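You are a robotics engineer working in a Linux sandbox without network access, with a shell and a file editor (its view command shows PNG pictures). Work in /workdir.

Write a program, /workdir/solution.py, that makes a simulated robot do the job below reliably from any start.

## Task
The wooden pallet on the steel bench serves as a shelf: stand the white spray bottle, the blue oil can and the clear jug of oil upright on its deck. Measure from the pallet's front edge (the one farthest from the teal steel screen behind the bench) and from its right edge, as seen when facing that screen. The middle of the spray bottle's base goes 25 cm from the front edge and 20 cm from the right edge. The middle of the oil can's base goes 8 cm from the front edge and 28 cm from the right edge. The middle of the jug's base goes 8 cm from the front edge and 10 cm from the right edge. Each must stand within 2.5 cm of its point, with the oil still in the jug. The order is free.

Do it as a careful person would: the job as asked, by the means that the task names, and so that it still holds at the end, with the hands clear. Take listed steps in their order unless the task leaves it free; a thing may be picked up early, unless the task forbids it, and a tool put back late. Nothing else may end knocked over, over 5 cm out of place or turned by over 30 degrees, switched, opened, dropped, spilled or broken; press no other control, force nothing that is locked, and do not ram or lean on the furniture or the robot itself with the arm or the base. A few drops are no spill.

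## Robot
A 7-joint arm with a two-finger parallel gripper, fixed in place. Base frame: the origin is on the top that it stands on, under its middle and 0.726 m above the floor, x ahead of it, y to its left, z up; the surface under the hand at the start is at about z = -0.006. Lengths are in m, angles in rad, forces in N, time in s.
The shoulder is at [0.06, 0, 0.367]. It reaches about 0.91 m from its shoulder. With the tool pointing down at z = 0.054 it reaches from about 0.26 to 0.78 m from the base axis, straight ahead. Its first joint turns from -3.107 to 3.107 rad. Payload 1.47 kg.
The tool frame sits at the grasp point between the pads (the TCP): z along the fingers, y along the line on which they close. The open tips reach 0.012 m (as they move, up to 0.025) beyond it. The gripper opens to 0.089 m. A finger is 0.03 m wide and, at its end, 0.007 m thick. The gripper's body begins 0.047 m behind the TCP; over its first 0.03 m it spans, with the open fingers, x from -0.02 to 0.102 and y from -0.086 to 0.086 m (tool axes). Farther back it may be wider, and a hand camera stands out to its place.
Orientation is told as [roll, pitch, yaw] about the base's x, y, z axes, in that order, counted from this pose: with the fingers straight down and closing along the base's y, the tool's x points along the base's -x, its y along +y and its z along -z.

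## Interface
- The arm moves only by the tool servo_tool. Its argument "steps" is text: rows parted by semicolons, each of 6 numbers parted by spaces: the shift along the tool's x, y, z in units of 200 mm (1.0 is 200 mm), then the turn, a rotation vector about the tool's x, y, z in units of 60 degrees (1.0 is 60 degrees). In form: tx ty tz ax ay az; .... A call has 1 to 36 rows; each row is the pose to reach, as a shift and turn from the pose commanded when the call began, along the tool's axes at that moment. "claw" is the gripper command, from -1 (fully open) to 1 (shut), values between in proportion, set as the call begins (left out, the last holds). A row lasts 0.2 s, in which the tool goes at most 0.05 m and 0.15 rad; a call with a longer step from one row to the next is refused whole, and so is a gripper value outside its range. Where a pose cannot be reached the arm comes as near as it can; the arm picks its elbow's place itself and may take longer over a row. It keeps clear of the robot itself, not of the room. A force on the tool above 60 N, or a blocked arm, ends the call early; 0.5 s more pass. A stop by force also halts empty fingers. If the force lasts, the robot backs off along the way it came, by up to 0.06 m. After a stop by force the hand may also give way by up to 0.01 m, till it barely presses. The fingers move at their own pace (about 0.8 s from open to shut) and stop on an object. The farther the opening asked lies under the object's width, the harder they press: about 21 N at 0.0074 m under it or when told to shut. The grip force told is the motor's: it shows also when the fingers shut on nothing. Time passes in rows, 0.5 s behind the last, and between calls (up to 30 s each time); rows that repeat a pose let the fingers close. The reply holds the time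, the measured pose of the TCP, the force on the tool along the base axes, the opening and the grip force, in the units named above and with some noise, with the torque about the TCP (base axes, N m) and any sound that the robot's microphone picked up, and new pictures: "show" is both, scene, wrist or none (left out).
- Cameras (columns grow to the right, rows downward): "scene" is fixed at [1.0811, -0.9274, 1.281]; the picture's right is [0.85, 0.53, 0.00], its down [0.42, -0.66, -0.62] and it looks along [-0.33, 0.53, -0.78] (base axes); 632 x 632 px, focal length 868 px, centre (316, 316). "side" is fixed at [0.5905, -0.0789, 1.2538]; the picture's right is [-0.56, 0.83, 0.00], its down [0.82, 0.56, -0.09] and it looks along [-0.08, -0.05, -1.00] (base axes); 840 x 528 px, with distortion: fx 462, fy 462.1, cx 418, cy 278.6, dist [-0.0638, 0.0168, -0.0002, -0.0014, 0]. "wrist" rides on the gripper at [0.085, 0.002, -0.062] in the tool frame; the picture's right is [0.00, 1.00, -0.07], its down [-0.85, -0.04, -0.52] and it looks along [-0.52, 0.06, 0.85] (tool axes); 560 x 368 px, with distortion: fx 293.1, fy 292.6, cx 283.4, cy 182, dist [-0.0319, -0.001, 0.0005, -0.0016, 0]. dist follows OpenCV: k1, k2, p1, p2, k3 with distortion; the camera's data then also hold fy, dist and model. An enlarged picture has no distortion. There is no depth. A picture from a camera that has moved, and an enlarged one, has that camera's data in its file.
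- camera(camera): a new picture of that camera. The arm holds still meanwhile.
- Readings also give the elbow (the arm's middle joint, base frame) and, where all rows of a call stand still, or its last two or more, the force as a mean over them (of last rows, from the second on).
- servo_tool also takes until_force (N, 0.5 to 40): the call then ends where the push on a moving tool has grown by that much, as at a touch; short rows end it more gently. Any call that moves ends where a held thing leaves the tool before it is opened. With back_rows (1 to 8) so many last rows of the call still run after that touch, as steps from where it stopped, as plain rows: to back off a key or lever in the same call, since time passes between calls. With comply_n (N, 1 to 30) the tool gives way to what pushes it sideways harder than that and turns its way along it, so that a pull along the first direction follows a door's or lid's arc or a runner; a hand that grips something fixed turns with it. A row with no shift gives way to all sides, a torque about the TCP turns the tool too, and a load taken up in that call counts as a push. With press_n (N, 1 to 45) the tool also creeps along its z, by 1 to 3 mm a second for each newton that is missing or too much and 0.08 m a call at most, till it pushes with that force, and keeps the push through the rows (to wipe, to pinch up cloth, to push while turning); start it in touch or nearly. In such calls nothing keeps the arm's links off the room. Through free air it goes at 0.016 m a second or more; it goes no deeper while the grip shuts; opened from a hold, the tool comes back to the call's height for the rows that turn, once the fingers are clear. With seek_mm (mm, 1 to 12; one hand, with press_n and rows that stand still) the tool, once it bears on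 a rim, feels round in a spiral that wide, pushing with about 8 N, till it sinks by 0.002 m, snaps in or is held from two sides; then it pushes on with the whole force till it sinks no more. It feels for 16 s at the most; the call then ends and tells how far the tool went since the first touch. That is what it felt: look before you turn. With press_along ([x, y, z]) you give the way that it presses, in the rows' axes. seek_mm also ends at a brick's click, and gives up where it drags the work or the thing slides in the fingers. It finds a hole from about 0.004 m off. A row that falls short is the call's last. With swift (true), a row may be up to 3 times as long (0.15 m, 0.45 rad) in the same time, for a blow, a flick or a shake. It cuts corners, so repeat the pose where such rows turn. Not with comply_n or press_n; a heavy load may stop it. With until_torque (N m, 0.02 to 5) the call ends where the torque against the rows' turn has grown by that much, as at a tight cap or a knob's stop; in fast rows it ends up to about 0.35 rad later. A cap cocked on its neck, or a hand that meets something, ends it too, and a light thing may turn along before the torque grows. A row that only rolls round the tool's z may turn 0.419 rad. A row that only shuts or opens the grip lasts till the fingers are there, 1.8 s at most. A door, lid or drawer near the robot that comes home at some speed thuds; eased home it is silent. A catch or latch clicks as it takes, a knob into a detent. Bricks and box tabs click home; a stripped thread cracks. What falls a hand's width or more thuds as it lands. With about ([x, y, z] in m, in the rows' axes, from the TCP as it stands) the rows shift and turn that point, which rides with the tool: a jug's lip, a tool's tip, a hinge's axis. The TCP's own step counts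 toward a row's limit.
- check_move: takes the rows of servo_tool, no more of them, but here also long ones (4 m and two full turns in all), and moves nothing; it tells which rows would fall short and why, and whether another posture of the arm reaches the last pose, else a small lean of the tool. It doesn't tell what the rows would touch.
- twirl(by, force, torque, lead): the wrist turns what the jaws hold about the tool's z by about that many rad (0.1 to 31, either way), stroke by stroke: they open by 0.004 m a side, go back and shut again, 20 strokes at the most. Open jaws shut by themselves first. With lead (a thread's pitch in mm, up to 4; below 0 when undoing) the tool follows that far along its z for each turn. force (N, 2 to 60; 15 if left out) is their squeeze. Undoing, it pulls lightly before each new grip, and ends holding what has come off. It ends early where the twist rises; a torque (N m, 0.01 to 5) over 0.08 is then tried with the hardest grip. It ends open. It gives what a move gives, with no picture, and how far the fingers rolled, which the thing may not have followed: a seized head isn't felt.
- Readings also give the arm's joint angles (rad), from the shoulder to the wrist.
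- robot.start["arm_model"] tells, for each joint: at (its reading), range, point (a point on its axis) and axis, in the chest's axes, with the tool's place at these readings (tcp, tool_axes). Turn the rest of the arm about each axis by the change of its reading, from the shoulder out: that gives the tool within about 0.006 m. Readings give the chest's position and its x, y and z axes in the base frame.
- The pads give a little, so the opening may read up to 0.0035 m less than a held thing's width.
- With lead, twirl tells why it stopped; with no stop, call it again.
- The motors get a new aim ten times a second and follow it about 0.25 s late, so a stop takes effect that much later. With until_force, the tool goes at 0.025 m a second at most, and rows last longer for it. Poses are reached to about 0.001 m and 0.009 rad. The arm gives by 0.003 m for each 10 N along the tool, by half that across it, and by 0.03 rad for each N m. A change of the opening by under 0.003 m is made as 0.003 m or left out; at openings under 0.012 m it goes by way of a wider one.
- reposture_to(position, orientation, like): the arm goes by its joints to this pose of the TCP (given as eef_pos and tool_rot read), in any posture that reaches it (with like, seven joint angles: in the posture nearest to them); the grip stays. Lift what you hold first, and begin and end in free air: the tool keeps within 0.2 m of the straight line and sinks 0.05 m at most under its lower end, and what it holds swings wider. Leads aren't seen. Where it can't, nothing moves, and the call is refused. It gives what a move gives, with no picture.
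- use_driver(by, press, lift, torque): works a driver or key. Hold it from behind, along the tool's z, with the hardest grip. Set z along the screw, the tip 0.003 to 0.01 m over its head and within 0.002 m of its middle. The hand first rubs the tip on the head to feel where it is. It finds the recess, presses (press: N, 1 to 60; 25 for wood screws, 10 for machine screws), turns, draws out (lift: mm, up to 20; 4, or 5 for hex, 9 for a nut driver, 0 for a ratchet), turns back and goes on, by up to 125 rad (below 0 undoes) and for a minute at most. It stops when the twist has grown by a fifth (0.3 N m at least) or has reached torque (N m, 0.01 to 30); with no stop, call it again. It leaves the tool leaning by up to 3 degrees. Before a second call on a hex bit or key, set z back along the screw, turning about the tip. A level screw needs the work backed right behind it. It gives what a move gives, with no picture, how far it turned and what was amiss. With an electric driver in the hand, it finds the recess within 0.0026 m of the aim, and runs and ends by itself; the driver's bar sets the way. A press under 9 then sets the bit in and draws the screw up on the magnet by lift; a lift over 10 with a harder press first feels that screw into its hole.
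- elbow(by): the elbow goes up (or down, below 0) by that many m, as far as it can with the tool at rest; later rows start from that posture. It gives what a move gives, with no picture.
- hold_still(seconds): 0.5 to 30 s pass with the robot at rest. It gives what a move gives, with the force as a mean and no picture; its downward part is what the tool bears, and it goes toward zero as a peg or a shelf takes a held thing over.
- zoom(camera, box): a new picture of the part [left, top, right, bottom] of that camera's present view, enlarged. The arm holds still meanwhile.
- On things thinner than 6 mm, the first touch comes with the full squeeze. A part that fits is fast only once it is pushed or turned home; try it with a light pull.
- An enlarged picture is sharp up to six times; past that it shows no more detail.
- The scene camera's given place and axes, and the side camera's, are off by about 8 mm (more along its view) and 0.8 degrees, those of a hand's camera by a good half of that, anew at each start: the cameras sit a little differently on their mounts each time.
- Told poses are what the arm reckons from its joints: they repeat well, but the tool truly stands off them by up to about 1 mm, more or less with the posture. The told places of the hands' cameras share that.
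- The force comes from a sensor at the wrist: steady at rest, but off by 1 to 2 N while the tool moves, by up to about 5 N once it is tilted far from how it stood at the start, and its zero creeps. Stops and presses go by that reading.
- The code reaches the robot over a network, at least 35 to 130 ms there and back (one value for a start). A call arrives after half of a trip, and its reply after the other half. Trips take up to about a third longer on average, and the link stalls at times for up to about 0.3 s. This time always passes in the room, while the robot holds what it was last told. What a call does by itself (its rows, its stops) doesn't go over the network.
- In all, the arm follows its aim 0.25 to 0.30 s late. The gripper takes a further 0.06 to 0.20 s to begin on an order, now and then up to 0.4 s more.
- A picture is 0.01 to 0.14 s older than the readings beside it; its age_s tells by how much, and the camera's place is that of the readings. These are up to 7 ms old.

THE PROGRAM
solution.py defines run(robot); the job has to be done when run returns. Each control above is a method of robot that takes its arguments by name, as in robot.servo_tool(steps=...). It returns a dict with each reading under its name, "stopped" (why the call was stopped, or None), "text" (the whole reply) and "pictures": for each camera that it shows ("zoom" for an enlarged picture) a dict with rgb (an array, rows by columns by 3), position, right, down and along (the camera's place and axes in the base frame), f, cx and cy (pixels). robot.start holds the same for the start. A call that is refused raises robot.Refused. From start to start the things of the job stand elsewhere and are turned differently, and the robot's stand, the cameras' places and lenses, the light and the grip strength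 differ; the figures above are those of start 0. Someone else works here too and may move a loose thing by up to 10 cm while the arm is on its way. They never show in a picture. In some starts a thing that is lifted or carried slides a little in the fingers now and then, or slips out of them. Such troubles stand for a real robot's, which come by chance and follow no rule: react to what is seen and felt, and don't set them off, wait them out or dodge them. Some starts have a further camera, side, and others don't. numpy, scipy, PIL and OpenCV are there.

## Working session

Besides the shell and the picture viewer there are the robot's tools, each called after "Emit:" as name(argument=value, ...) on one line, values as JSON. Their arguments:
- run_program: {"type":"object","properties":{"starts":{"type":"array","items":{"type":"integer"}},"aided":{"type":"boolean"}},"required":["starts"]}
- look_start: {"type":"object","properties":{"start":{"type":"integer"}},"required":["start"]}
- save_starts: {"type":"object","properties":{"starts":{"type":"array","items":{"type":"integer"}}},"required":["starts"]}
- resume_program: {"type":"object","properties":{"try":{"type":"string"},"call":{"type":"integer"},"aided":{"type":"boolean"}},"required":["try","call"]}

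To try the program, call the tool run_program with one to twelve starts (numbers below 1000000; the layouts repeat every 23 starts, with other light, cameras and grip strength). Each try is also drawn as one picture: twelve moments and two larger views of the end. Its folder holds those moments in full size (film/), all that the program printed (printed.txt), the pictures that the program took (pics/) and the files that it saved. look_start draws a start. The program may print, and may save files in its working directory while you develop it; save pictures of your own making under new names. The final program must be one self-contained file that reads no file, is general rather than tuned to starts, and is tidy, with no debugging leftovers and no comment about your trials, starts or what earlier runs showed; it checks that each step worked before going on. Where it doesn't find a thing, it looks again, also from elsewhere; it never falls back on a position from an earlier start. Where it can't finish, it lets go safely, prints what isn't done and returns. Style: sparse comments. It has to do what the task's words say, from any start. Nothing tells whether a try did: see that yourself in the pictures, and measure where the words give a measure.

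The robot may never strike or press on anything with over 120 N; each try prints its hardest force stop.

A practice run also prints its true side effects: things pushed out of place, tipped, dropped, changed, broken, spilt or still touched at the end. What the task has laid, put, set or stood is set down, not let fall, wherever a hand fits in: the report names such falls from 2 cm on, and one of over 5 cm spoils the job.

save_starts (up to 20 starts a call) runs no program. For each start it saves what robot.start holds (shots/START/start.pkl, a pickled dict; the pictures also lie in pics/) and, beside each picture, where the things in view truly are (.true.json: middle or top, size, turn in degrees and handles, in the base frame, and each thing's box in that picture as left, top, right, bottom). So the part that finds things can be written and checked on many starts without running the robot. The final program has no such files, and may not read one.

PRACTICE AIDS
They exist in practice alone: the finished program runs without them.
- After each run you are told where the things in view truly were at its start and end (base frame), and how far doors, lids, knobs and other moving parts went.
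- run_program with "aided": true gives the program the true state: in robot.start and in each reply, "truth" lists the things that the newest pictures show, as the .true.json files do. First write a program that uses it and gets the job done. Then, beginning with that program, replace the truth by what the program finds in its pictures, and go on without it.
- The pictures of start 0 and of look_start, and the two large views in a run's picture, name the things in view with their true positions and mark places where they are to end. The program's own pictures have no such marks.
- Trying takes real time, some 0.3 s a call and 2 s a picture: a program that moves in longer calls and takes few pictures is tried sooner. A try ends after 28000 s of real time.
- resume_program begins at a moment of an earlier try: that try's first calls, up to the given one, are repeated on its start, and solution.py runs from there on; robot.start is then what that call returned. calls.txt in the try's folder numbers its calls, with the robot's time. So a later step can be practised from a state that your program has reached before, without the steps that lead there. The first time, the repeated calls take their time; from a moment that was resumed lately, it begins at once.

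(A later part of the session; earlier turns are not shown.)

View /workdir/runs/027_start2322/film.png

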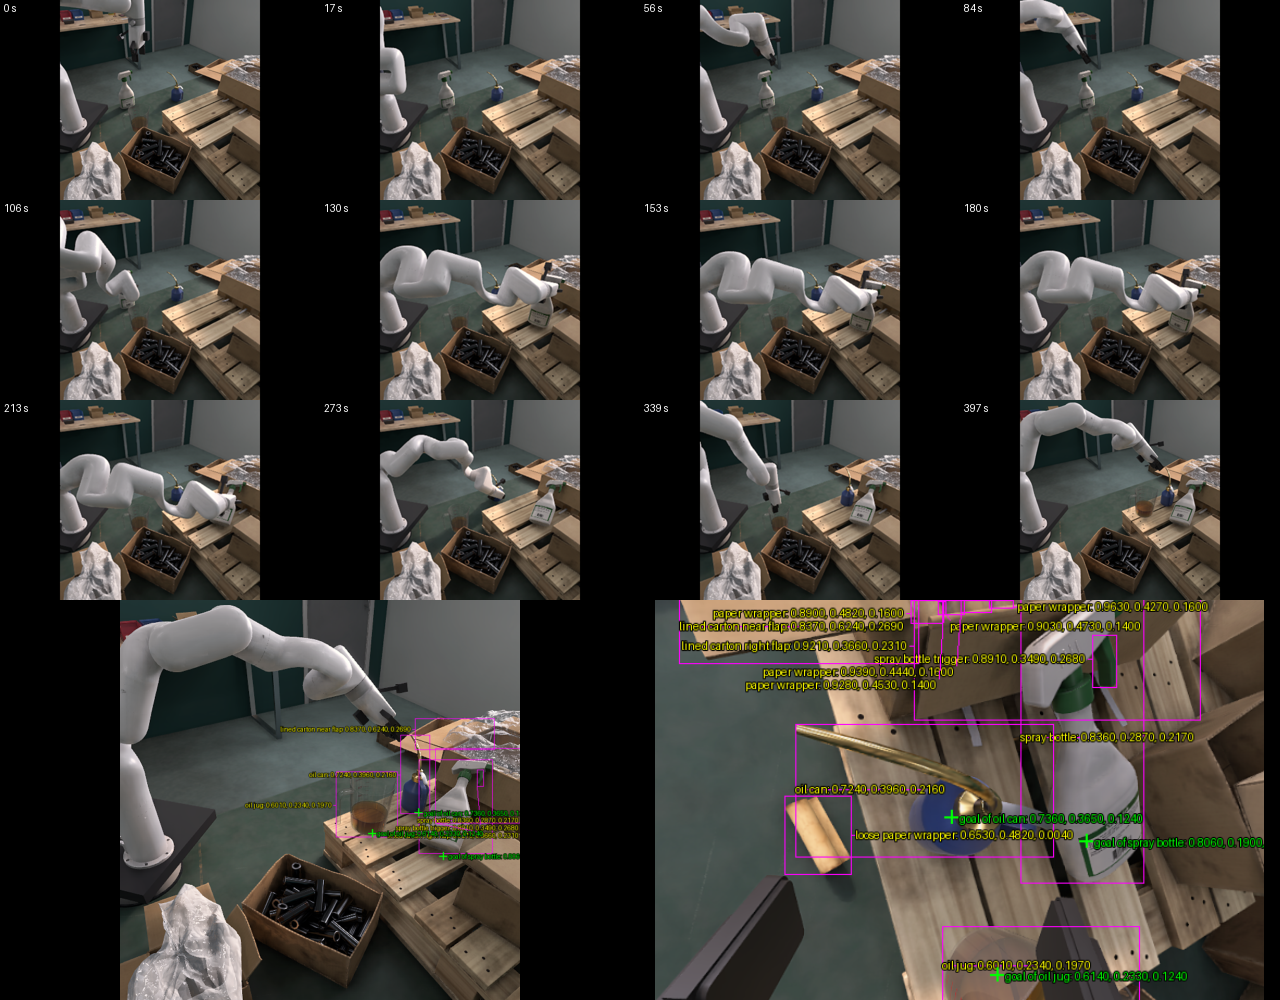

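```bash
cd /workdir && cat src/b_things.py src/f_arm.py
```

```text
# ---------------------------------------------------------------- the three things
# A thing's frame sits in the middle of its base, with x toward its handle or the back of its head.

def rings(*levels, count=32):
    """Corners of a convex body given as level ellipses (z, radius) or (z, along x, along y)."""
    angle = np.arange(count) * 2 * np.pi / count
    return np.vstack([np.c_[radii[0] * np.cos(angle), radii[-1] * np.sin(angle), np.full(count, z)]
                      for z, *radii in levels])


def slab(outline, half_width):
    """Corners of a convex (x, z) outline drawn out along y."""
    return np.array([(x, y, z) for x, z in outline for y in (-half_width, half_width)])


def bent_rod(colour, *stations):
    """Convex pieces of a rod through stations (x, z, half thickness, half width)."""
    stations = np.array(stations)
    middles = np.c_[stations[:, 0], np.zeros(len(stations)), stations[:, 1]]
    normals = np.cross(unit(np.gradient(middles, axis=0)), [0, 1, 0])
    angle = np.arange(12) * np.pi / 6
    sections = [middle + np.outer(np.cos(angle), thick * normal) + np.outer(np.sin(angle), [0, wide, 0])
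                for middle, normal, (thick, wide) in zip(middles, normals, stations[:, 2:])]
    return [(colour, np.vstack(pair)) for pair in zip(sections, sections[1:])]


def facets_of(parts, spacing):
    """Evenly spread points on the parts, with their normals and colours."""
    weights = np.array([(i, j, 20 - i - j) for i in range(21) for j in range(21 - i)]) / 20
    hulls = [(colour, ConvexHull(corners)) for colour, corners in parts]
    points = np.vstack([(weights @ hull.points[hull.simplices]).reshape(-1, 3) for _, hull in hulls])
    normals = np.vstack([hull.equations[:, :3] for _, hull in hulls]).repeat(len(weights), axis=0)
    colours = np.hstack([[colour] * len(hull.simplices) for colour, hull in hulls]).repeat(len(weights))
    order = np.random.default_rng(0).permutation(len(points))
    kept = order[np.unique(np.round(points[order] / spacing), axis=0, return_index=True)[1]]
    return points[kept], normals[kept], colours[kept]


def strokes_along(spacing, *corners):
    """Short strokes (n, 2, 3) that follow one another through the corners."""
    points = [np.linspace(a, b, 2 + int(np.linalg.norm(np.subtract(b, a)) / spacing))
              for a, b in zip(corners, corners[1:])]
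    return np.vstack([np.stack([run[:-1], run[1:]], axis=1) for run in points])


def hoop(z, radius, lip=0.0):
    """Strokes round a level circle that bulges toward -x by lip."""
    angle = np.linspace(-np.pi, np.pi, 101)
    radius = radius + lip * np.exp(-(angle / 0.25) ** 2)
    return strokes_along(1, *np.c_[-radius * np.cos(angle), radius * np.sin(angle), np.full(len(angle), z)])


def pinch_from_above(x, lowest, heading, tilt):
    """A hand that closes along y, with its pads about x and their lowest corner at the given height."""
    drop = 0.024 * np.cos(np.radians(tilt)) + 0.015 * abs(np.sin(np.radians(tilt)))
    ahead = 0.006 * np.sin(np.radians(tilt)) * np.cos(np.radians(heading))
    return hand_pose([x - ahead, 0, lowest + drop], heading, tilt)


@dataclass
class Grasp:
    pose: np.ndarray
    back_off: np.ndarray
    opening: float
    widths: tuple
    cost: float
    firm: bool = True
    overrun: float = 0.02  # how far the hand feels on for the ground, in setting the thing down
    sink: float = 0.0  # how far the opened jaws go down, to get out from under an overhang
    swing: float = 0.0  # torque per radian with which a thing that hangs askew twists the hand


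class Thing:
    name = ""
    goal = (0.0, 0.0)  # from the pallet's front edge, from its right edge
    parts = ()  # convex pieces: colour, corners
    lines = {}  # borders that show besides the parts' outlines
    middle = (0.0, 0.0, 0.0)
    least_quality = 0.0  # of a credible sighting
    may_lie = True

    def __init__(self):
        self.pose = None
        self.scale = np.ones(3)
        self.measured = False
        self.tries = 0
        self.leniency = 0.0  # toward its colours
        corners = np.vstack([corners for _, corners in self.parts])
        directions = np.array(list(product((-1, -0.4, 0, 0.4, 1), repeat=3)))
        self.extremes = corners[np.unique(np.argmax(corners @ directions.T, axis=0))]
        self.fine_skin = facets_of(self.parts, 0.007)[0]
        self.coarse_skin = np.vstack([facets_of(self.parts, 0.035)[0], self.extremes])
        self.facets = facets_of(self.parts, 0.02)

    def point(self, local):
        return transform(self.pose, np.array([local]) * self.scale)[0]

    def fallen(self):
        return lean_of(self.pose) > FALLEN_LEAN

    def sides(self, *tilts):
        """Sides, tilts and rolls with which a hand can come at it; there are more where it lies."""
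        if self.fallen():
            return product((1, -1), (*tilts, 100, 112, 125, 140), (0, np.pi))
        return product((1, -1), tilts, (0,))

    def spot(self, pallet):
        return transform(pallet, np.array([[-self.goal[1], self.goal[0], 0.0]]))[0]

    def miss(self, pallet):
        """How far it stands from its point."""
        if self.pose is None or self.fallen():
            return np.inf
        return np.linalg.norm(origin(self.pose) - self.spot(pallet))


class SprayBottle(Thing):
    name = "spray bottle"
    goal = (0.25, 0.20)
    middle = (0.0, 0.0, 0.15)
    least_quality = 0.45
    parts = [
        ("label", rings((0.0, 0.047, 0.025), (0.008, 0.054, 0.03), (0.10, 0.054, 0.03))),
        ("white", rings((0.10, 0.054, 0.03), (0.12, 0.0485, 0.0275), (0.135, 0.041, 0.023), (0.183, 0.0135))),
        ("white", rings((0.175, 0.014), (0.206, 0.0135))),
        ("green", rings((0.206, 0.016), (0.222, 0.0165))),
        ("green", rings((0.222, 0.011), (0.237, 0.011))),
        ("white", np.vstack([
            slab([(-0.042, 0.248), (-0.043, 0.267), (0.027, 0.265), (0.037, 0.236), (-0.015, 0.241)], 0.012),
            slab([(-0.041, 0.244), (-0.042, 0.27), (0.0235, 0.27), (0.04, 0.234)], 0.0075)])),
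        ("green", slab([(-0.057, 0.251), (-0.057, 0.265), (-0.044, 0.265), (-0.044, 0.251)], 0.008)),
        *bent_rod("green", (-0.037, 0.243, 0.003, 0.006), (-0.045, 0.22, 0.002, 0.007), (-0.042, 0.198, 0.003, 0.006)),
    ]

    def grasps(self):
        """Holds of the collar, behind the trigger and under the head, or else pinches of the head's flat sides."""
        _, width, height = self.scale
        grasps = [Grasp(pinch_from_above(0.0, 0.233 * height, heading, tilt), 0.06 * UP, 0.08,
                        (0.017, 0.028 * width), 4 + abs(tilt - 25) / 100, firm=False)
                  for heading, tilts in ((180, range(-30, 81, 10)), (0, range(-30, 41, 10))) for tilt in tilts]
        short = 0.011 if self.fallen() else 0.003
        for (side, tilt, roll), heading in product(self.sides(55, 68, 78, 88), (85, 100, 115, 130)):
            pose = hand_pose([0.0015, 0, (0.19 + 0.00017 * tilt) * height], heading * side, tilt)
            grasps.append(Grasp(pose @ upright(-short * UP, roll), -0.06 * unit(pose[:3, 2] * [1, 1, 0]), 0.045,
                                (0.022, 0.04), abs(heading - 110) / 60 + (88 - tilt) / 18, sink=0.006, swing=1.1))
        return grasps


class OilCan(Thing):
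    name = "oil can"
    goal = (0.08, 0.28)
    middle = (-0.01, 0.0, 0.09)
    spout = (-0.074, 0.0, 0.182)
    least_quality = 0.38
    parts = [
        ("blue", rings((0.0, 0.036), (0.004, 0.039), (0.066, 0.039), (0.092, 0.018))),
        ("brass", rings((0.094, 0.0185), (0.108, 0.0195), (0.113, 0.008))),
        ("brass", rings((0.113, 0.007), (0.131, 0.008), count=16)),
        *bent_rod("brass", (0.0, 0.126, 0.004, 0.004), (-0.007, 0.142, 0.004, 0.005), (-0.0165, 0.156, 0.004, 0.0045),
                  (-0.036, 0.17, 0.004, 0.004), (-0.06, 0.18, 0.003, 0.0035), (-0.09, 0.1825, 0.003, 0.003),
                  (-0.121, 0.181, 0.002, 0.0025)),
        *bent_rod("steel", (0.008, 0.1245, 0.001, 0.006), (0.03, 0.131, 0.001, 0.006), (0.06, 0.118, 0.001, 0.006)),
        *bent_rod("blue", (0.02, 0.106, 0.0015, 0.008), (0.057, 0.098, 0.0015, 0.007), (0.063, 0.0845, 0.0015, 0.007),
                  (0.0615, 0.0295, 0.0015, 0.007), (0.039, 0.016, 0.0015, 0.007)),
    ]

    def grasps(self):
        """Holds of the handle, with one finger through it, or else pinches of the spout's root."""
        length, _, height = self.scale
        grasps = [Grasp(pinch_from_above(-0.011 * length, 0.132 * height, heading, tilt), 0.07 * UP, 0.07,
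                        (0.003, 0.019), 4 + abs(tilt - 20) / 100, firm=False)
                  for heading, tilts in ((180, range(0, 71, 10)), (0, range(-30, 21, 10))) for tilt in tilts]
        for side, tilt, roll in self.sides(50, 60, 70, 80, 90):
            handle = hand_pose([0.0622 * length, 0, (0.052 + 0.0002 * tilt) * height], 90 * side, tilt)
            grasps.append(Grasp(handle @ upright(-0.006 * UP, roll), -0.05 * handle[:3, 2], 0.016, (0.0005, 0.012),
                                abs(90 - tilt) / 30, sink=0.002))
            for around in (0, 0.4, -0.4, 0.8, -0.8) if self.fallen() else (0,):
                spout = (shift([-0.0125 * length, 0, 0.151 * height]) @ turn(around * np.array([-0.64, 0, 0.77]))
                         @ hand_pose(np.zeros(3), 90 * side, tilt, -40 * side) @ upright(-0.004 * UP, roll))
                grasps.append(Grasp(spout, -0.06 * spout[:3, 2], 0.04, (0.003, 0.019),
                                    7 + abs(90 - tilt) / 30 + abs(around), firm=False))
        return grasps


class Jug(Thing):
    name = "jug"
    goal = (0.08, 0.10)
    middle = (0.0, 0.0, 0.10)
    hook = (0.074, 0.0, 0.062)  # in the gap behind the handle
    wedging = 0.5  # a rod jams in that gap at a little over this skew
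    least_quality = 0.26
    may_lie = False
    height = 0.145
    parts = [
        ("clear", rings((0.0, 0.0495), (height, 0.0603))),
        ("clear", np.vstack([slab([(-0.0535, height)], 0.028), slab([(-0.071, height), (-0.055, 0.11)], 0.005)])),
        *bent_rod("clear", (0.058, 0.1255, 0.005, 0.01), (0.085, 0.125, 0.004, 0.01), (0.0975, 0.117, 0.0045, 0.0105),
                  (0.0955, 0.071, 0.004, 0.01), (0.093, 0.0375, 0.005, 0.01)),
        ("oil", rings((0.0475, 0.04), (0.048, 0.052))),
    ]
    lines = {"rim": hoop(height, 0.0602, lip=0.011), "mouth": hoop(height, 0.057, lip=0.0114),
             "oil": hoop(0.047, 0.0515)}

    def grasps(self, tilts=(-25, -12, 0, 12, 25)):
        """Pinches of the wall, clear of the handle and the lip, with the pads along its taper."""
        grasps = []
        for around, side, way, tilt in product((45, 65, 85, 105, 120), (1, -1), (1, -1), tilts):
            depth = 0.032 - abs(tilt) * 0.0005
            pose = turn(np.radians(around * side) * UP) @ hand_pose(
                [0.0585 - 0.062 * depth, 0, self.height - depth], 90 * way, tilt, 4.5 * way)
            pose[:3, 3] *= self.scale
            grasps.append(Grasp(pose, (depth + 0.04) * UP, 0.044, (0.0015, 0.013),
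                                abs(tilt - 3) / 40 + abs(around - 80) / 150))
        return grasps


# ---------------------------------------------------------------- moving the arm

LONGEST_LEG = (0.9, 0.9, 1.2, 1.0, 1.6, 1.2, 3.2)


class Setback(Exception):
    """A step didn't go as planned."""


class Arm:
    def __init__(self, robot):
        self.robot = robot
        self.chain = Chain(robot.start)
        self.note(robot.start)
        self.tare = self.force

    def note(self, reply, aim=None):
        rotation = Rotation.from_euler("xyz", reply["tool_rot"]).as_matrix() @ POINTING_DOWN
        self.tool = make_pose(rotation, reply["eef_pos"])
        self.angles = np.array(reply["joint angles"])
        self.opening, self.grip = reply["gripper_width"], reply["gripper_force"]
        self.force = np.array(reply.get("mean force", reply["contact_force"]))
        self.twist = self.tool[:3, 2] @ reply["moment"]
        self.stopped = reply["stopped"]
        self.arrived = (aim is not None and not self.stopped
                        and np.linalg.norm(origin(aim) - origin(self.tool)) < 0.008
                        and np.linalg.norm(turn_between(aim, self.tool)) < 0.05)
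        self.aim = aim if self.arrived else self.tool

    def move(self, path, **options):
        """Go through the poses, one to a row; tells whether the last was reached."""
        for first in range(0, len(path), 36):
            rows = np.linalg.inv(self.aim) @ np.array(path[first:first + 36])
            rows = np.c_[origin(rows) / 0.2, turn_between(np.eye(4), rows) / (np.pi / 3)]
            steps = "; ".join(" ".join(f"{value:.5f}" for value in row) for row in rows)
            self.note(self.robot.servo_tool(steps=steps, **options), path[first + len(rows) - 1])
            if not self.arrived:
                break
        return self.arrived

    def set_opening(self, opening):
        self.move([self.aim] * 3, claw=float(np.clip(1 - 2 * opening / FULL_OPENING, -1, 1)))

    def weigh(self, tare=False):
        self.note(self.robot.hold_still(seconds=0.5), self.aim)
        if tare:
            self.tare = self.force
        return -self.force[2]

    def mean_twist(self):
        """The torque about the fingers' direction."""
        twists = []
        for _ in range(4):
            self.weigh()
            twists.append(self.twist)
        return np.mean(twists)

    def give_way(self):
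        """Step aside till nothing leans on the open jaws any more."""
        across = unit(self.aim[:3, 1] * [1, 1, 0])
        for _ in range(14):
            self.weigh()
            push = (self.force - self.tare) @ across
            if abs(push) < 0.55:
                break
            self.move([shift(0.004 * np.sign(push) * across) @ self.aim])

    def repose(self, angles):
        pose = self.chain.tool_pose(angles[None])[0]
        orientation = Rotation.from_matrix(pose[:3, :3] @ POINTING_DOWN).as_euler("xyz")
        try:
            self.note(self.robot.reposture_to(position=origin(pose).tolist(), orientation=orientation.tolist(),
                                              like=angles.tolist()), pose)
        except self.robot.Refused:
            return False
        if not self.arrived:
            raise Setback(f"the arm didn't get to its posture ({self.stopped})")
        return True

    def travel(self, room, posture):
        """Go to a posture by the joints, by way of higher ones where the straight way isn't clear."""
        def higher(angles):
            tool = self.chain.tool_pose(angles[None])
            lift = 0.2 * UP + (self.chain.shoulder - origin(tool[0])) * [0.1, 0.1, 0]
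            return [self.chain.solve(shift(lift) @ tool, angles[None])[0][0],
                    np.array([self.chain.bearing(origin(tool[0])), -0.1, 0, 1.6, 0, 1.0, 0])]

        def least_gap(way):
            between = np.vstack([np.linspace(a, b, 16)[1:] for a, b in zip(way, way[1:])])
            return min(room.arm_gap(between, self.opening).min(), enough)

        for fewest_stops in (0, 3):
            here = self.angles
            enough = min(0.03, room.arm_gap(np.array([here, posture]), self.opening).min() - 0.004)
            stops = higher(here) + higher(posture)[::-1]
            ways = [[here, *via, posture] for count in range(fewest_stops, 5) for via in combinations(stops, count)]
            way = max(ways, key=least_gap)
            if least_gap(way) < min(LEAST_GAP, enough):
                return False
            legs = [angles for a, b in zip(way, way[1:])
                    for angles in np.linspace(a, b, 2 + int(np.max(np.abs(b - a) / LONGEST_LEG)))[1:]]
            if all(self.repose(angles) for angles in legs):
                return True
        return False

    def rise(self, room):
        """Take the empty hand back and then up to the height of travel, drawing it in where the arm is too short."""
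        inward = unit((self.chain.shoulder - origin(self.aim)) * [1, 1, 0])
        back, drawn = np.array(list(product((0.05, 0.025, 0), (0, 0.03, 0.06, 0.1, 0.16, -0.05)))).T
        corners = self.aim @ shift(np.outer(back, -UP))
        path = line(self.aim, corners) + line(corners, raised(shift(np.outer(drawn, inward)) @ corners))
        _, gap = room.follow(np.tile(self.angles, (len(corners), 1)), path, self.opening)
        self.move([poses[np.argmax(np.minimum(gap, 0.02))] for poses in path])
```

```bash
cd /workdir && cat src/c_plan.py
```

```text
# ---------------------------------------------------------------- the arm's reach and bulk

# Rods (link, from, to, radius) about the shoulder, with all joints at zero.
ARM_RODS = [
    (0, (0, 0, -0.22), (0, 0, 0), 0.056),
    (1, (0, 0.075, 0), (0, 0.07, 0.1), 0.052),
    (1, (0, 0.01, 0.12), (0, 0, 0.2), 0.05),
    (2, (0.03, 0.03, 0.25), (0.052, 0.03, 0.293), 0.055),
    (3, (0.052, -0.03, 0.293), (0.052, -0.085, 0.293), 0.046),
    (3, (0.03, -0.085, 0.33), (-0.025, -0.075, 0.41), 0.038),
    (3, (-0.025, -0.01, 0.41), (-0.025, 0, 0.49), 0.045),
    (4, (-0.025, -0.035, 0.53), (-0.025, -0.082, 0.59), 0.033),
    (4, (-0.025, -0.075, 0.635), (-0.025, -0.04, 0.635), 0.042),
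    (5, (-0.025, 0, 0.635), (-0.101, 0, 0.63), 0.045),
    (5, (-0.101, 0, 0.665), (-0.101, 0, 0.70), 0.043),
]
# Balls (x, y, z, radius) in the tool frame.
HAND_BALLS = [(0, 0, -0.15, 0.05), (0, 0.02, -0.11, 0.038), (0, -0.02, -0.11, 0.038), (0, -0.045, -0.17, 0.014),
              (-0.04, 0, -0.09, 0.024), (-0.04, 0, -0.11, 0.024), (0.092, 0, -0.076, 0.024), (0.058, 0, -0.107, 0.014)]
STRETCHED_ELBOW = 0.60
LEAST_GAP = 0.008
CARRY_CLEARANCE = 0.03
SKIM_CLEARANCE = 0.012
EASY_REACH = 0.70


def jaw_balls(opening):
    half = opening / 2
    return np.array([(x, side * y, z, radius) for side in (1, -1) for x, y, z, radius in (
        (0.007, half + 0.005, 0.012, 0.011), (-0.007, half + 0.005, 0.012, 0.011), (0, half + 0.004, -0.008, 0.016),
        (0, half + 0.01, -0.032, 0.016), (0, 0.036 + 0.72 * half, -0.058, 0.02), (0, 0.027, -0.072, 0.03))])


class Chain:
    """Kinematics for many postures at once."""

    def __init__(self, start):
        model = start["arm_model"]
        chest = make_pose(np.array(start["chest axes"]).T, start["chest position"])
        self.low, self.high = (np.array(model["range"]) + [0.06, -0.06]).T
        self.points = transform(chest, np.array(model["point"]))
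        self.axes = unit(np.array(model["axis"]) @ chest[:3, :3].T)
        self.tool = chest @ make_pose(np.array(model["tool_axes"]).T, model["tcp"])
        links = self.links(-np.array([model["at"]]))
        (self.points,), (self.axes,) = self.joints(links)
        self.tool = links[0, 6] @ self.tool
        self.shoulder = self.points[0]

        balls = [(link, *(self.shoulder + middle), radius) for link, a, b, radius in ARM_RODS
                 for middle in np.linspace(a, b, 2 + int(np.linalg.norm(np.subtract(b, a)) / 0.05))]
        balls += [(6, *transform(self.tool, np.array([ball[:3]]))[0], ball[3]) for ball in HAND_BALLS]
        balls = np.array(balls)
        self.ball_link, self.ball_middle, self.ball_radius = balls[:, 0].astype(int), balls[:, 1:4], balls[:, 4]
        self.may_meet = np.nonzero(np.subtract.outer(self.ball_link, self.ball_link) >= 3)

    def links(self, angles):
        links = shift(self.points) @ turn(angles[:, :, None] * self.axes) @ shift(-self.points)
        for k in range(1, 7):
            links[:, k] = links[:, k - 1] @ links[:, k]
        return links

    def joints(self, links):
        turns = links[..., :3, :3]
        return (np.einsum("nkij,kj->nki", turns, self.points) + origin(links),
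                np.einsum("nkij,kj->nki", turns, self.axes))

    def tool_pose(self, angles):
        return self.links(angles)[:, 6] @ self.tool

    def solve(self, poses, angles, rounds=8):
        """Least joint motion from angles to the poses, as the arm itself does it; also who got there."""
        angles, busy = angles.copy(), np.arange(len(angles))
        for _ in range(rounds):
            if not len(busy):
                break
            links = self.links(angles[busy])
            tool = links[:, 6] @ self.tool
            error = np.c_[origin(poses[busy]) - origin(tool), 0.3 * turn_between(tool, poses[busy])]
            off = np.linalg.norm(error, axis=1) > 4e-4
            busy, (points, axes) = busy[off], self.joints(links[off])
            rates = np.concatenate([np.cross(axes, origin(tool[off])[:, None] - points), 0.3 * axes], axis=2)
            damped = np.swapaxes(rates, 1, 2) @ rates + 1e-4 * np.eye(6)
            step = (rates @ np.linalg.solve(damped, error[off, :, None]))[..., 0]
            step /= np.maximum(1, np.abs(step).max(axis=1, keepdims=True) / 0.3)
            angles[busy] = np.clip(angles[busy] + step, self.low, self.high)
        reached = angles[:, 3] > STRETCHED_ELBOW
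        reached[busy] = False
        return angles, reached

    def bearing(self, position):
        return np.arctan2(position[..., 1] - self.shoulder[1], position[..., 0] - self.shoulder[0])

    def distance(self, position):
        return np.linalg.norm((position - self.shoulder)[..., :2], axis=-1)

    def postures(self, poses):
        """Several postures for each pose, with the index of the pose that each reaches."""
        seeds = np.array([(-0.6 * swing, 0.3, swing, 1.8, roll, bend, -roll)
                          for swing in (0, 0.9, -0.9) for roll, bend in ((0, 0.6), (1.6, 0.8), (-1.6, 0.8))])
        index = np.repeat(np.arange(len(poses)), len(seeds))
        angles = np.tile(seeds, (len(poses), 1))
        angles[:, 0] += self.bearing(origin(poses))[index]
        angles, reached = self.solve(poses[index], angles, rounds=40)
        return index[reached], angles[reached]

    def balls(self, angles):
        links = self.links(angles)[:, self.ball_link]
        return np.einsum("nkij,kj->nki", links[..., :3, :3], self.ball_middle) + origin(links)

    def own_gap(self, balls):
        a, b = self.may_meet
        return (np.linalg.norm(balls[:, a] - balls[:, b], axis=2) - self.ball_radius[a] - self.ball_radius[b]).min(1)

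    def blocking(self, angles, eyes, point):
        """How deep the arm reaches into the view from the eyes to what stands at the point."""
        rays = np.linspace(eyes, point, 8)[:, :, None]
        depth = self.ball_radius - np.linalg.norm(self.balls(angles) - rays, axis=-1)
        return (depth[..., self.ball_link < 5].max(axis=2).T + np.linspace(0.01, 0.1, 8)).max(axis=1).clip(0)

    def strain(self, angles):
        """A cost for twisted, stretched, laid back or nearly limited postures."""
        spare = np.minimum(angles - self.low, self.high - angles).min(axis=1)
        return (0.1 * np.abs(angles[:, [2, 4, 6]]) @ [1.5, 1, 1] + 2 * np.maximum(0, 0.4 - spare)
                + 2 * np.maximum(0, 0.95 - angles[:, 3]) + 2 * np.maximum(0, -0.6 - angles[:, 1]))


def box_gap(points, boxes):
    """Distance from points to the nearest of the boxes (x0, x1, y0, y1, z0, z1)."""
    x, y, z = np.moveaxis(points, -1, 0)
    return np.sqrt(np.min([(x - x.clip(x0, x1)) ** 2 + (y - y.clip(y0, y1)) ** 2 + (z - z.clip(z0, z1)) ** 2
                           for x0, x1, y0, y1, z0, z1 in boxes], axis=0))


def crowding(gap, ample=0.045, least=LEAST_GAP):
    return np.where(gap < least, np.inf, 2 * (np.maximum(0, ample - gap) / (ample - least)) ** 2)


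class Room:
    """What the arm keeps off. The pallet's frame: deck's front right corner, x to the right, y to the back."""

    STAND = [(-0.13, 0.142, -0.12, 0.222, 0.0, 0.10), (-0.11, -0.05, 0.14, 0.20, 0.0, 2.0)]
    UNKNOWN_HEIGHT = 0.28  # all below this is shunned till the pallet is found
    DECK = (-0.9, 0.0, 0.0, 1.2, -1.0, 0.0)
    BENCH = (-3.0, 3.0, -3.0, 3.0, -1.0, -PALLET_HEIGHT)
    # Space that is left to the cartons beside and behind the free part of the deck.
    STORES = [(-1.2, -0.385, 0.0, 0.7, 0.0, 0.18), (-1.2, -0.385, -0.09, 0.0, 0.125, 0.17),
              (-0.9, 0.0, 0.37, 0.7, 0.0, 0.15), (-1.5, 1.0, 0.7, 2.0, -1.0, 0.3),
              (0.0, 0.32, 0.02, 0.7, -1.0, -0.005), (0.32, 1.0, 0.0, 0.7, -1.0, 0.06)]

    def __init__(self, chain, pallet=None, things=(), task=None):
        self.chain, self.pallet = chain, pallet
        self.bystanders = [thing for thing in things if thing is not task]
        self.into_pallet = None if pallet is None else np.linalg.inv(pallet)
        skins = {thing: transform(thing.pose, thing.fine_skin * thing.scale)
                 for thing in things if thing.pose is not None}
        self.task = cKDTree(skins.pop(task)) if task in skins else None
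        self.others = cKDTree(np.vstack(list(skins.values()))) if skins else None

    def gap(self, points, resting=False):
        """Free distance around points; resting leaves out the tops that things stand on."""
        gap = box_gap(points, self.STAND)
        if self.into_pallet is None:
            gap = np.minimum(gap, points[..., 2] - self.UNKNOWN_HEIGHT)
        else:
            boxes = self.STORES if resting else [*self.STORES, self.DECK, self.BENCH]
            gap = np.minimum(gap, box_gap(transform(self.into_pallet, points), boxes))
        if self.others:
            gap = np.minimum(gap, self.others.query(points, distance_upper_bound=0.11)[0])
        return gap

    def ground(self, points):
        """The height of the deck or the bench under the points."""
        beside = box_gap(transform(self.into_pallet, points) * [1, 1, 0], [self.DECK]) > 0
        return self.pallet[2, 3] - PALLET_HEIGHT * beside

    def bears(self, points):
        """Whether a thing would stand firmly at these points: well on a board, or on the bench before the pallet."""
        x, y, _ = transform(self.into_pallet, points).T
        on_board = np.any([(near + 0.025 < y) & (y < far - 0.025) for near, far in BOARDS], axis=0) & (x < -0.05)
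        return on_board | (-0.305 < y) & (y < -0.125) & (x > -0.57)

    def ramp(self, points):
        """How far points lie under the deck, or under a steep slope that leads up to it."""
        local = transform(self.into_pallet, points)
        return -2.5 * np.maximum(0, box_gap(local * [1, 1, 0], [self.DECK]) - 0.025) - local[..., 2]

    def arm_gap(self, angles, opening, holding=False):
        """Least free distance around arm and hand. Only the jaws may come near the thing of the task."""
        chain, jaws = self.chain, jaw_balls(opening)
        balls = chain.balls(angles)
        moving = chain.ball_link > 0
        gap = self.gap(balls[:, moving])
        if self.task and not holding:
            gap = np.minimum(gap, self.task.query(balls[:, moving], distance_upper_bound=0.11)[0] + 0.004)
        jaw_gap = self.gap(transform(chain.tool_pose(angles), jaws[:, :3])) - jaws[:, 3]
        return np.min([(gap - chain.ball_radius[moving]).min(1), jaw_gap.min(1), 2 * chain.own_gap(balls)], axis=0)

    def follow(self, angles, path, opening, holding=False):
        """Postures at the end of a path and the least gap on the way, -1 where it can't be followed."""
        angles, gap = angles.copy(), np.ones(len(angles))
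        for poses in path:
            live = np.flatnonzero(gap > -1)
            if not len(live):
                break
            poses = np.broadcast_to(poses, (len(angles), 4, 4))
            after, reached = self.chain.solve(poses[live], angles[live])
            reached &= np.abs(after - angles[live]).max(axis=1) < 0.5
            gap[live] = np.where(reached, np.minimum(gap[live], self.arm_gap(after, opening, holding)), -1)
            angles[live] = after
        return angles, gap


# ---------------------------------------------------------------- planning

def raised(poses, least=0.0):
    rise = np.maximum(least, TRAVEL_HEIGHT - poses[..., 2, 3])
    return shift(np.multiply.outer(rise, UP)) @ poses


def way_out(tool, back_off):
    """Poses from a grasp up to the height at which the hand travels."""
    clear = shift(back_off) @ tool
    return line(tool, clear) + line(clear, raised(clear), step=0.04)


@dataclass
class Carry:
    cost: float
    choice: int
    across: list
    down: np.ndarray


def best_carry(room, thing, angles, grasps, batches):
    """The cheapest of these ways that is clear and can be followed.

    A batch holds, for each of its ways: the grasp's number, the cost so far, a guess of the whole cost,
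    the thing's poses on the way, and its pose at the end.
    """
    chain, opening = room.chain, max(grasp.opening for grasp in grasps)
    best = None
    for choice, cost, guess, stations, ends in batches:
        if best and best.cost < guess.min() + 0.5:
            break
        held = np.array([grasps[k].pose for k in choice])
        across, down = [station @ held for station in stations], ends @ held
        path = line(thing.pose @ held, across[0], step=0.05) + across + line(across[-1], down, step=0.05)
        final, gap = room.follow(angles[choice], path, opening, True)
        clear = ends @ shift([grasps[k].back_off for k in choice]) @ held
        gap = np.minimum(gap, room.follow(final, line(down, clear), opening, True)[1])
        cost = cost + chain.strain(final) + crowding(gap)
        live = np.flatnonzero(np.isfinite(cost))
        if not len(live):
            continue
        swept = transform(np.array(stations)[:, live], thing.coarse_skin * thing.scale)
        column_gap = chain.distance(swept) - 0.07
        # Where the thing already stands close to something, it only has to get away from it.
        leeway = np.maximum(0, 0.02 - 0.3 * np.linalg.norm(swept - swept[0], axis=-1))
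        cost[live] += crowding((np.minimum(room.gap(swept, True), column_gap) + leeway).min(axis=(0, 2)), least=0.015)
        k = np.argmin(cost)
        if cost[k] < (best.cost if best else np.inf):
            best = Carry(cost[k], choice[k], [poses[k] for poses in across], down[k])
    return best


def ways_to_spot(room, thing, grasps, costs):
    """Batches of ways that take the thing, upright and low, to its point on the pallet."""
    chain, opening = room.chain, max(grasp.opening for grasp in grasps)
    start, target, skin = origin(thing.pose), thing.spot(room.pallet), thing.coarse_skin * thing.scale

    def moved(position, spin):
        return upright(position, spin) @ shift(-start) @ thing.pose

    choice, extra = (a.ravel() for a in np.meshgrid(np.arange(len(grasps)), np.radians(np.arange(-180, 181, 15))))
    spin = wrap(chain.bearing(target) - chain.bearing(start)) + extra
    ends = moved(target, spin)
    index, final = chain.postures(ends @ np.array([grasp.pose for grasp in grasps])[choice])
    end_cost = np.full(len(choice), np.inf)
    if len(index):
        np.minimum.at(end_cost, index, chain.strain(final) + crowding(room.arm_gap(final, opening, True)))
    base_cost = costs[choice] + 0.15 * np.abs(extra) + crowding(room.gap(transform(ends, skin), True).min(1))

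    routes = np.array(list(product((0.008 - PALLET_HEIGHT, 0, 0.035, 0.08, 0.17), (0, 0.07, -0.07, 0.16, -0.16))))
    route_cost = 6 * (routes[:, 0] - routes[0, 0]) + 2 * np.abs(routes[:, 1])
    guess = (base_cost + end_cost)[:, None] + route_cost
    ranked = np.argsort(guess, axis=None)[:min(1500, np.isfinite(guess).sum())]
    sideways = np.cross(UP, target - start) / max(0.2, np.linalg.norm(target - start))
    for first in range(0, len(ranked), 100):
        end, route = np.unravel_index(ranked[first:first + 100], guess.shape)
        count = int(max(3, np.linalg.norm(target - start) / 0.03, np.abs(spin[end]).max() / 0.15))
        stations = []
        for share in np.linspace(0, 1, count + 1):
            position = start + (target - start) * share + np.outer(routes[route, 1], sideways) * np.sin(np.pi * share)
            position[:, 2] = room.pallet[2, 3] + CARRY_CLEARANCE
            station = moved(position, spin[end] * share)
            level = np.maximum(routes[route, 0], room.ramp(transform(station, skin)).max(1) + CARRY_CLEARANCE)
            stations.append(shift(np.outer(level, UP)) @ station)
        yield choice[end], base_cost[end] + route_cost[route], guess[end, route], stations, ends[end]


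def ways_to_stand(room, thing, grasps, costs):
    """Batches of ways that stand a fallen thing up near where it lies, with its foot trailing on the ground."""
    random = np.random.default_rng(0)
    start, skin = origin(thing.pose), thing.coarse_skin * thing.scale
    righting = unit(np.cross(thing.pose[:3, 2], UP)) * lean_of(thing.pose)
    belly, lowest = thing.point(0.4 * np.array(thing.middle)), transform(thing.pose, skin)[:, 2].min()
    for spread in np.linspace(0.015, 0.12, 12):
        spots = belly + spread * random.standard_normal((2000, 3))
        spots[:, 2] = room.ground(spots)
        spots = spots[room.bears(spots) & (np.abs(spots[:, 2] - lowest) < PALLET_HEIGHT / 2)][:200]
        if not len(spots):
            continue
        choice, spin = random.integers(len(grasps), size=len(spots)), random.uniform(-np.pi, np.pi, len(spots))
        stations = []
        for share in np.linspace(0, 1, 21):
            station = upright(start + (spots - start) * share, spin * share) @ turn(righting * share) @ shift(-start)
            level = lowest + (spots[:, 2] - lowest) * share + 0.012 * share ** 2
            rise = level - transform(station @ thing.pose, skin)[..., 2].min(1)
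            stations.append(shift(np.outer(rise, UP)) @ station @ thing.pose)
        deck_gap = box_gap(transform(room.into_pallet @ np.array(stations), skin), [room.DECK])
        fouling = np.maximum(0, np.minimum(deck_gap[0] + 0.002, 0.015) - deck_gap).max(axis=2).mean(axis=0)
        remoteness = np.abs(room.chain.distance(spots) - 0.5)
        cost = (costs[choice] + 10 * np.linalg.norm((spots - belly)[:, :2], axis=1) + 0.3 * np.abs(spin)
                + 800 * fouling + 15 * np.maximum(0, remoteness - 0.22))
        yield choice, cost, cost + 40 * spread, stations, make_pose(stations[-1][:, :3, :3], spots)


def skimming(start, end):
    """A way for a thing that keeps it barely off the ground."""
    return np.array([shift(SKIM_CLEARANCE * UP) @ pose for pose in [start, *line(start, end, step=0.012)]] + [end])


def plan_carry(room, thing, angles, grasps, costs, way=None):
    if way is None:
        batches = (ways_to_stand if thing.fallen() else ways_to_spot)(room, thing, grasps, costs)
    else:
        poses = way[:, None].repeat(len(grasps), axis=1)
        batches = [(np.arange(len(grasps)), costs, costs, poses[:-1], poses[-1])]
    return best_carry(room, thing, angles, grasps, batches)


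@dataclass
class Pick:
    cost: float
    thing: Thing
    grasp: Grasp
    posture: np.ndarray  # at the height of travel, over the grasp
    room: Room
    way: np.ndarray  # the thing's poses, if it is neither stood up nor taken to its point


def plan_pick(room, thing, grasps, way=None):
    """The best of these grasps with which the thing can also be carried."""
    chain = room.chain
    tools = thing.pose @ np.array([grasp.pose for grasp in grasps])
    back_offs = np.array([grasp.back_off for grasp in grasps]) @ thing.pose[:3, :3].T
    openings = np.array([grasp.opening for grasp in grasps])
    index, angles = chain.postures(tools)
    costs = np.array([grasp.cost for grasp in grasps])[index] + chain.strain(angles)
    above = angles.copy()
    for opening in set(openings[index]):
        group = np.flatnonzero(openings[index] == opening)
        tool = tools[index[group]]
        above[group], gap = room.follow(angles[group], [tool] + way_out(tool, back_offs[index[group]]), opening)
        costs[group] += crowding(gap) + 0.3 * chain.strain(above[group])
    ranked = np.argsort(costs)[:np.isfinite(costs).sum()]
    ranked = [k for n, k in enumerate(ranked) if np.sum(index[ranked[:n]] == index[k]) < 2]
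    if way is None:
        ranked = ranked[:60]
    carry = ranked and plan_carry(room, thing, angles[ranked], [grasps[k] for k in index[ranked]], costs[ranked], way)
    if not carry:
        return None
    k = ranked[carry.choice]
    return Pick(carry.cost, thing, grasps[index[k]], above[k], room, way)


def cheapest(picks):
    return min(filter(None, picks), key=lambda pick: pick.cost, default=None)


def plan_shift(room, thing, grasps, wanted):
    """A pick that turns and shifts the thing over the ground, so that one of the wanted grasps can take it on."""
    random, skin = np.random.default_rng(0), thing.coarse_skin * thing.scale
    belly, found = thing.point(0.4 * np.array(thing.middle)), []
    for size in np.linspace(0.4, 1, 300):
        move, spin = size * random.normal(0, [0.12, 0.12, 0]), wrap(size * random.normal(0, 1.5))
        shifted = copy(thing)
        shifted.pose = upright(belly + move, spin) @ shift(-belly) @ thing.pose
        way = skimming(thing.pose, shifted.pose)
        deck_gap = box_gap(transform(room.into_pallet @ way, skin), [room.DECK]).min(1)
        if (not room.bears(belly + [move]) or np.ptp(room.ground(origin(way)))
                or deck_gap.min() < min(deck_gap[0] - 0.002, 0.015)):
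            continue
        onward = plan_pick(Room(room.chain, room.pallet, [shifted, *room.bystanders], shifted), shifted, wanted)
        pick = onward and plan_pick(room, thing, grasps, way)
        if pick:
            pick.cost += onward.cost + 8 * np.linalg.norm(move) + 0.3 * abs(spin)
            found.append(pick)
        if len(found) == 16:
            break
    return cheapest(found)


def nearer_places(room, thing):
    """Poses on the bench within easy reach, with x toward the thing."""
    place = origin(thing.pose)
    poses = upright(place, room.chain.bearing(place) + np.array([0, 0.2, -0.2]))
    poses = poses @ shift([EASY_REACH - room.chain.distance(place), 0, 0])
    return poses[room.bears(origin(poses))]


def plan_hook(room, jug, can):
    """A pick that draws a far can nearer with its spout wedged behind the jug's handle, and puts the jug back."""
    def hooked(pose, skew):
        return pose @ upright(can.scale * can.spout, side * (np.pi / 2 - skew)) @ shift(-jug.scale * jug.hook)

    side, picks = np.sign(wrap(room.chain.bearing(origin(can.pose)) - yaw_of(can.pose))), []
    for place, skew, sense in product(nearer_places(room, can), (0.5, 0.3, 0.1, -0.15), (1, -1)):
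        end = place @ turn(-side * np.pi / 2 * UP)
        squared = upright(origin(blend(can.pose, end, 0.3)), yaw_of(end))
        tow = [hooked(can.pose, skew), hooked(squared, jug.wedging), hooked(end, jug.wedging), hooked(end, 0.1)]
        aside = shift(-0.08 * place[:3, 0]) @ tow[-1]
        spin = (yaw_of(aside) - yaw_of(jug.pose)) % (2 * np.pi * sense)
        out = upright(np.linspace(origin(jug.pose), origin(aside), 24), yaw_of(jug.pose) + np.linspace(0, spin, 24))
        out[:, 2, 3] = room.pallet[2, 3] - PALLET_HEIGHT
        out[:, 2, 3] += room.ramp(transform(out, jug.coarse_skin)).max(1).clip(0) + CARRY_CLEARANCE
        aside, before, after = shift(0.05 * UP) @ np.array([aside, tow[0], tow[-1]])
        legs = [out[-1], aside, before, *tow, after, aside, out[-1]]
        way = [pose for a, b in zip(legs, legs[1:]) for pose in paced([a, b], step=0.012, step_angle=0.06)]
        picks.append(plan_pick(room, jug, jug.grasps((25, 32, 39, 46)), np.array([*out, *way, *out[::-1], jug.pose])))
    return cheapest(picks)
```

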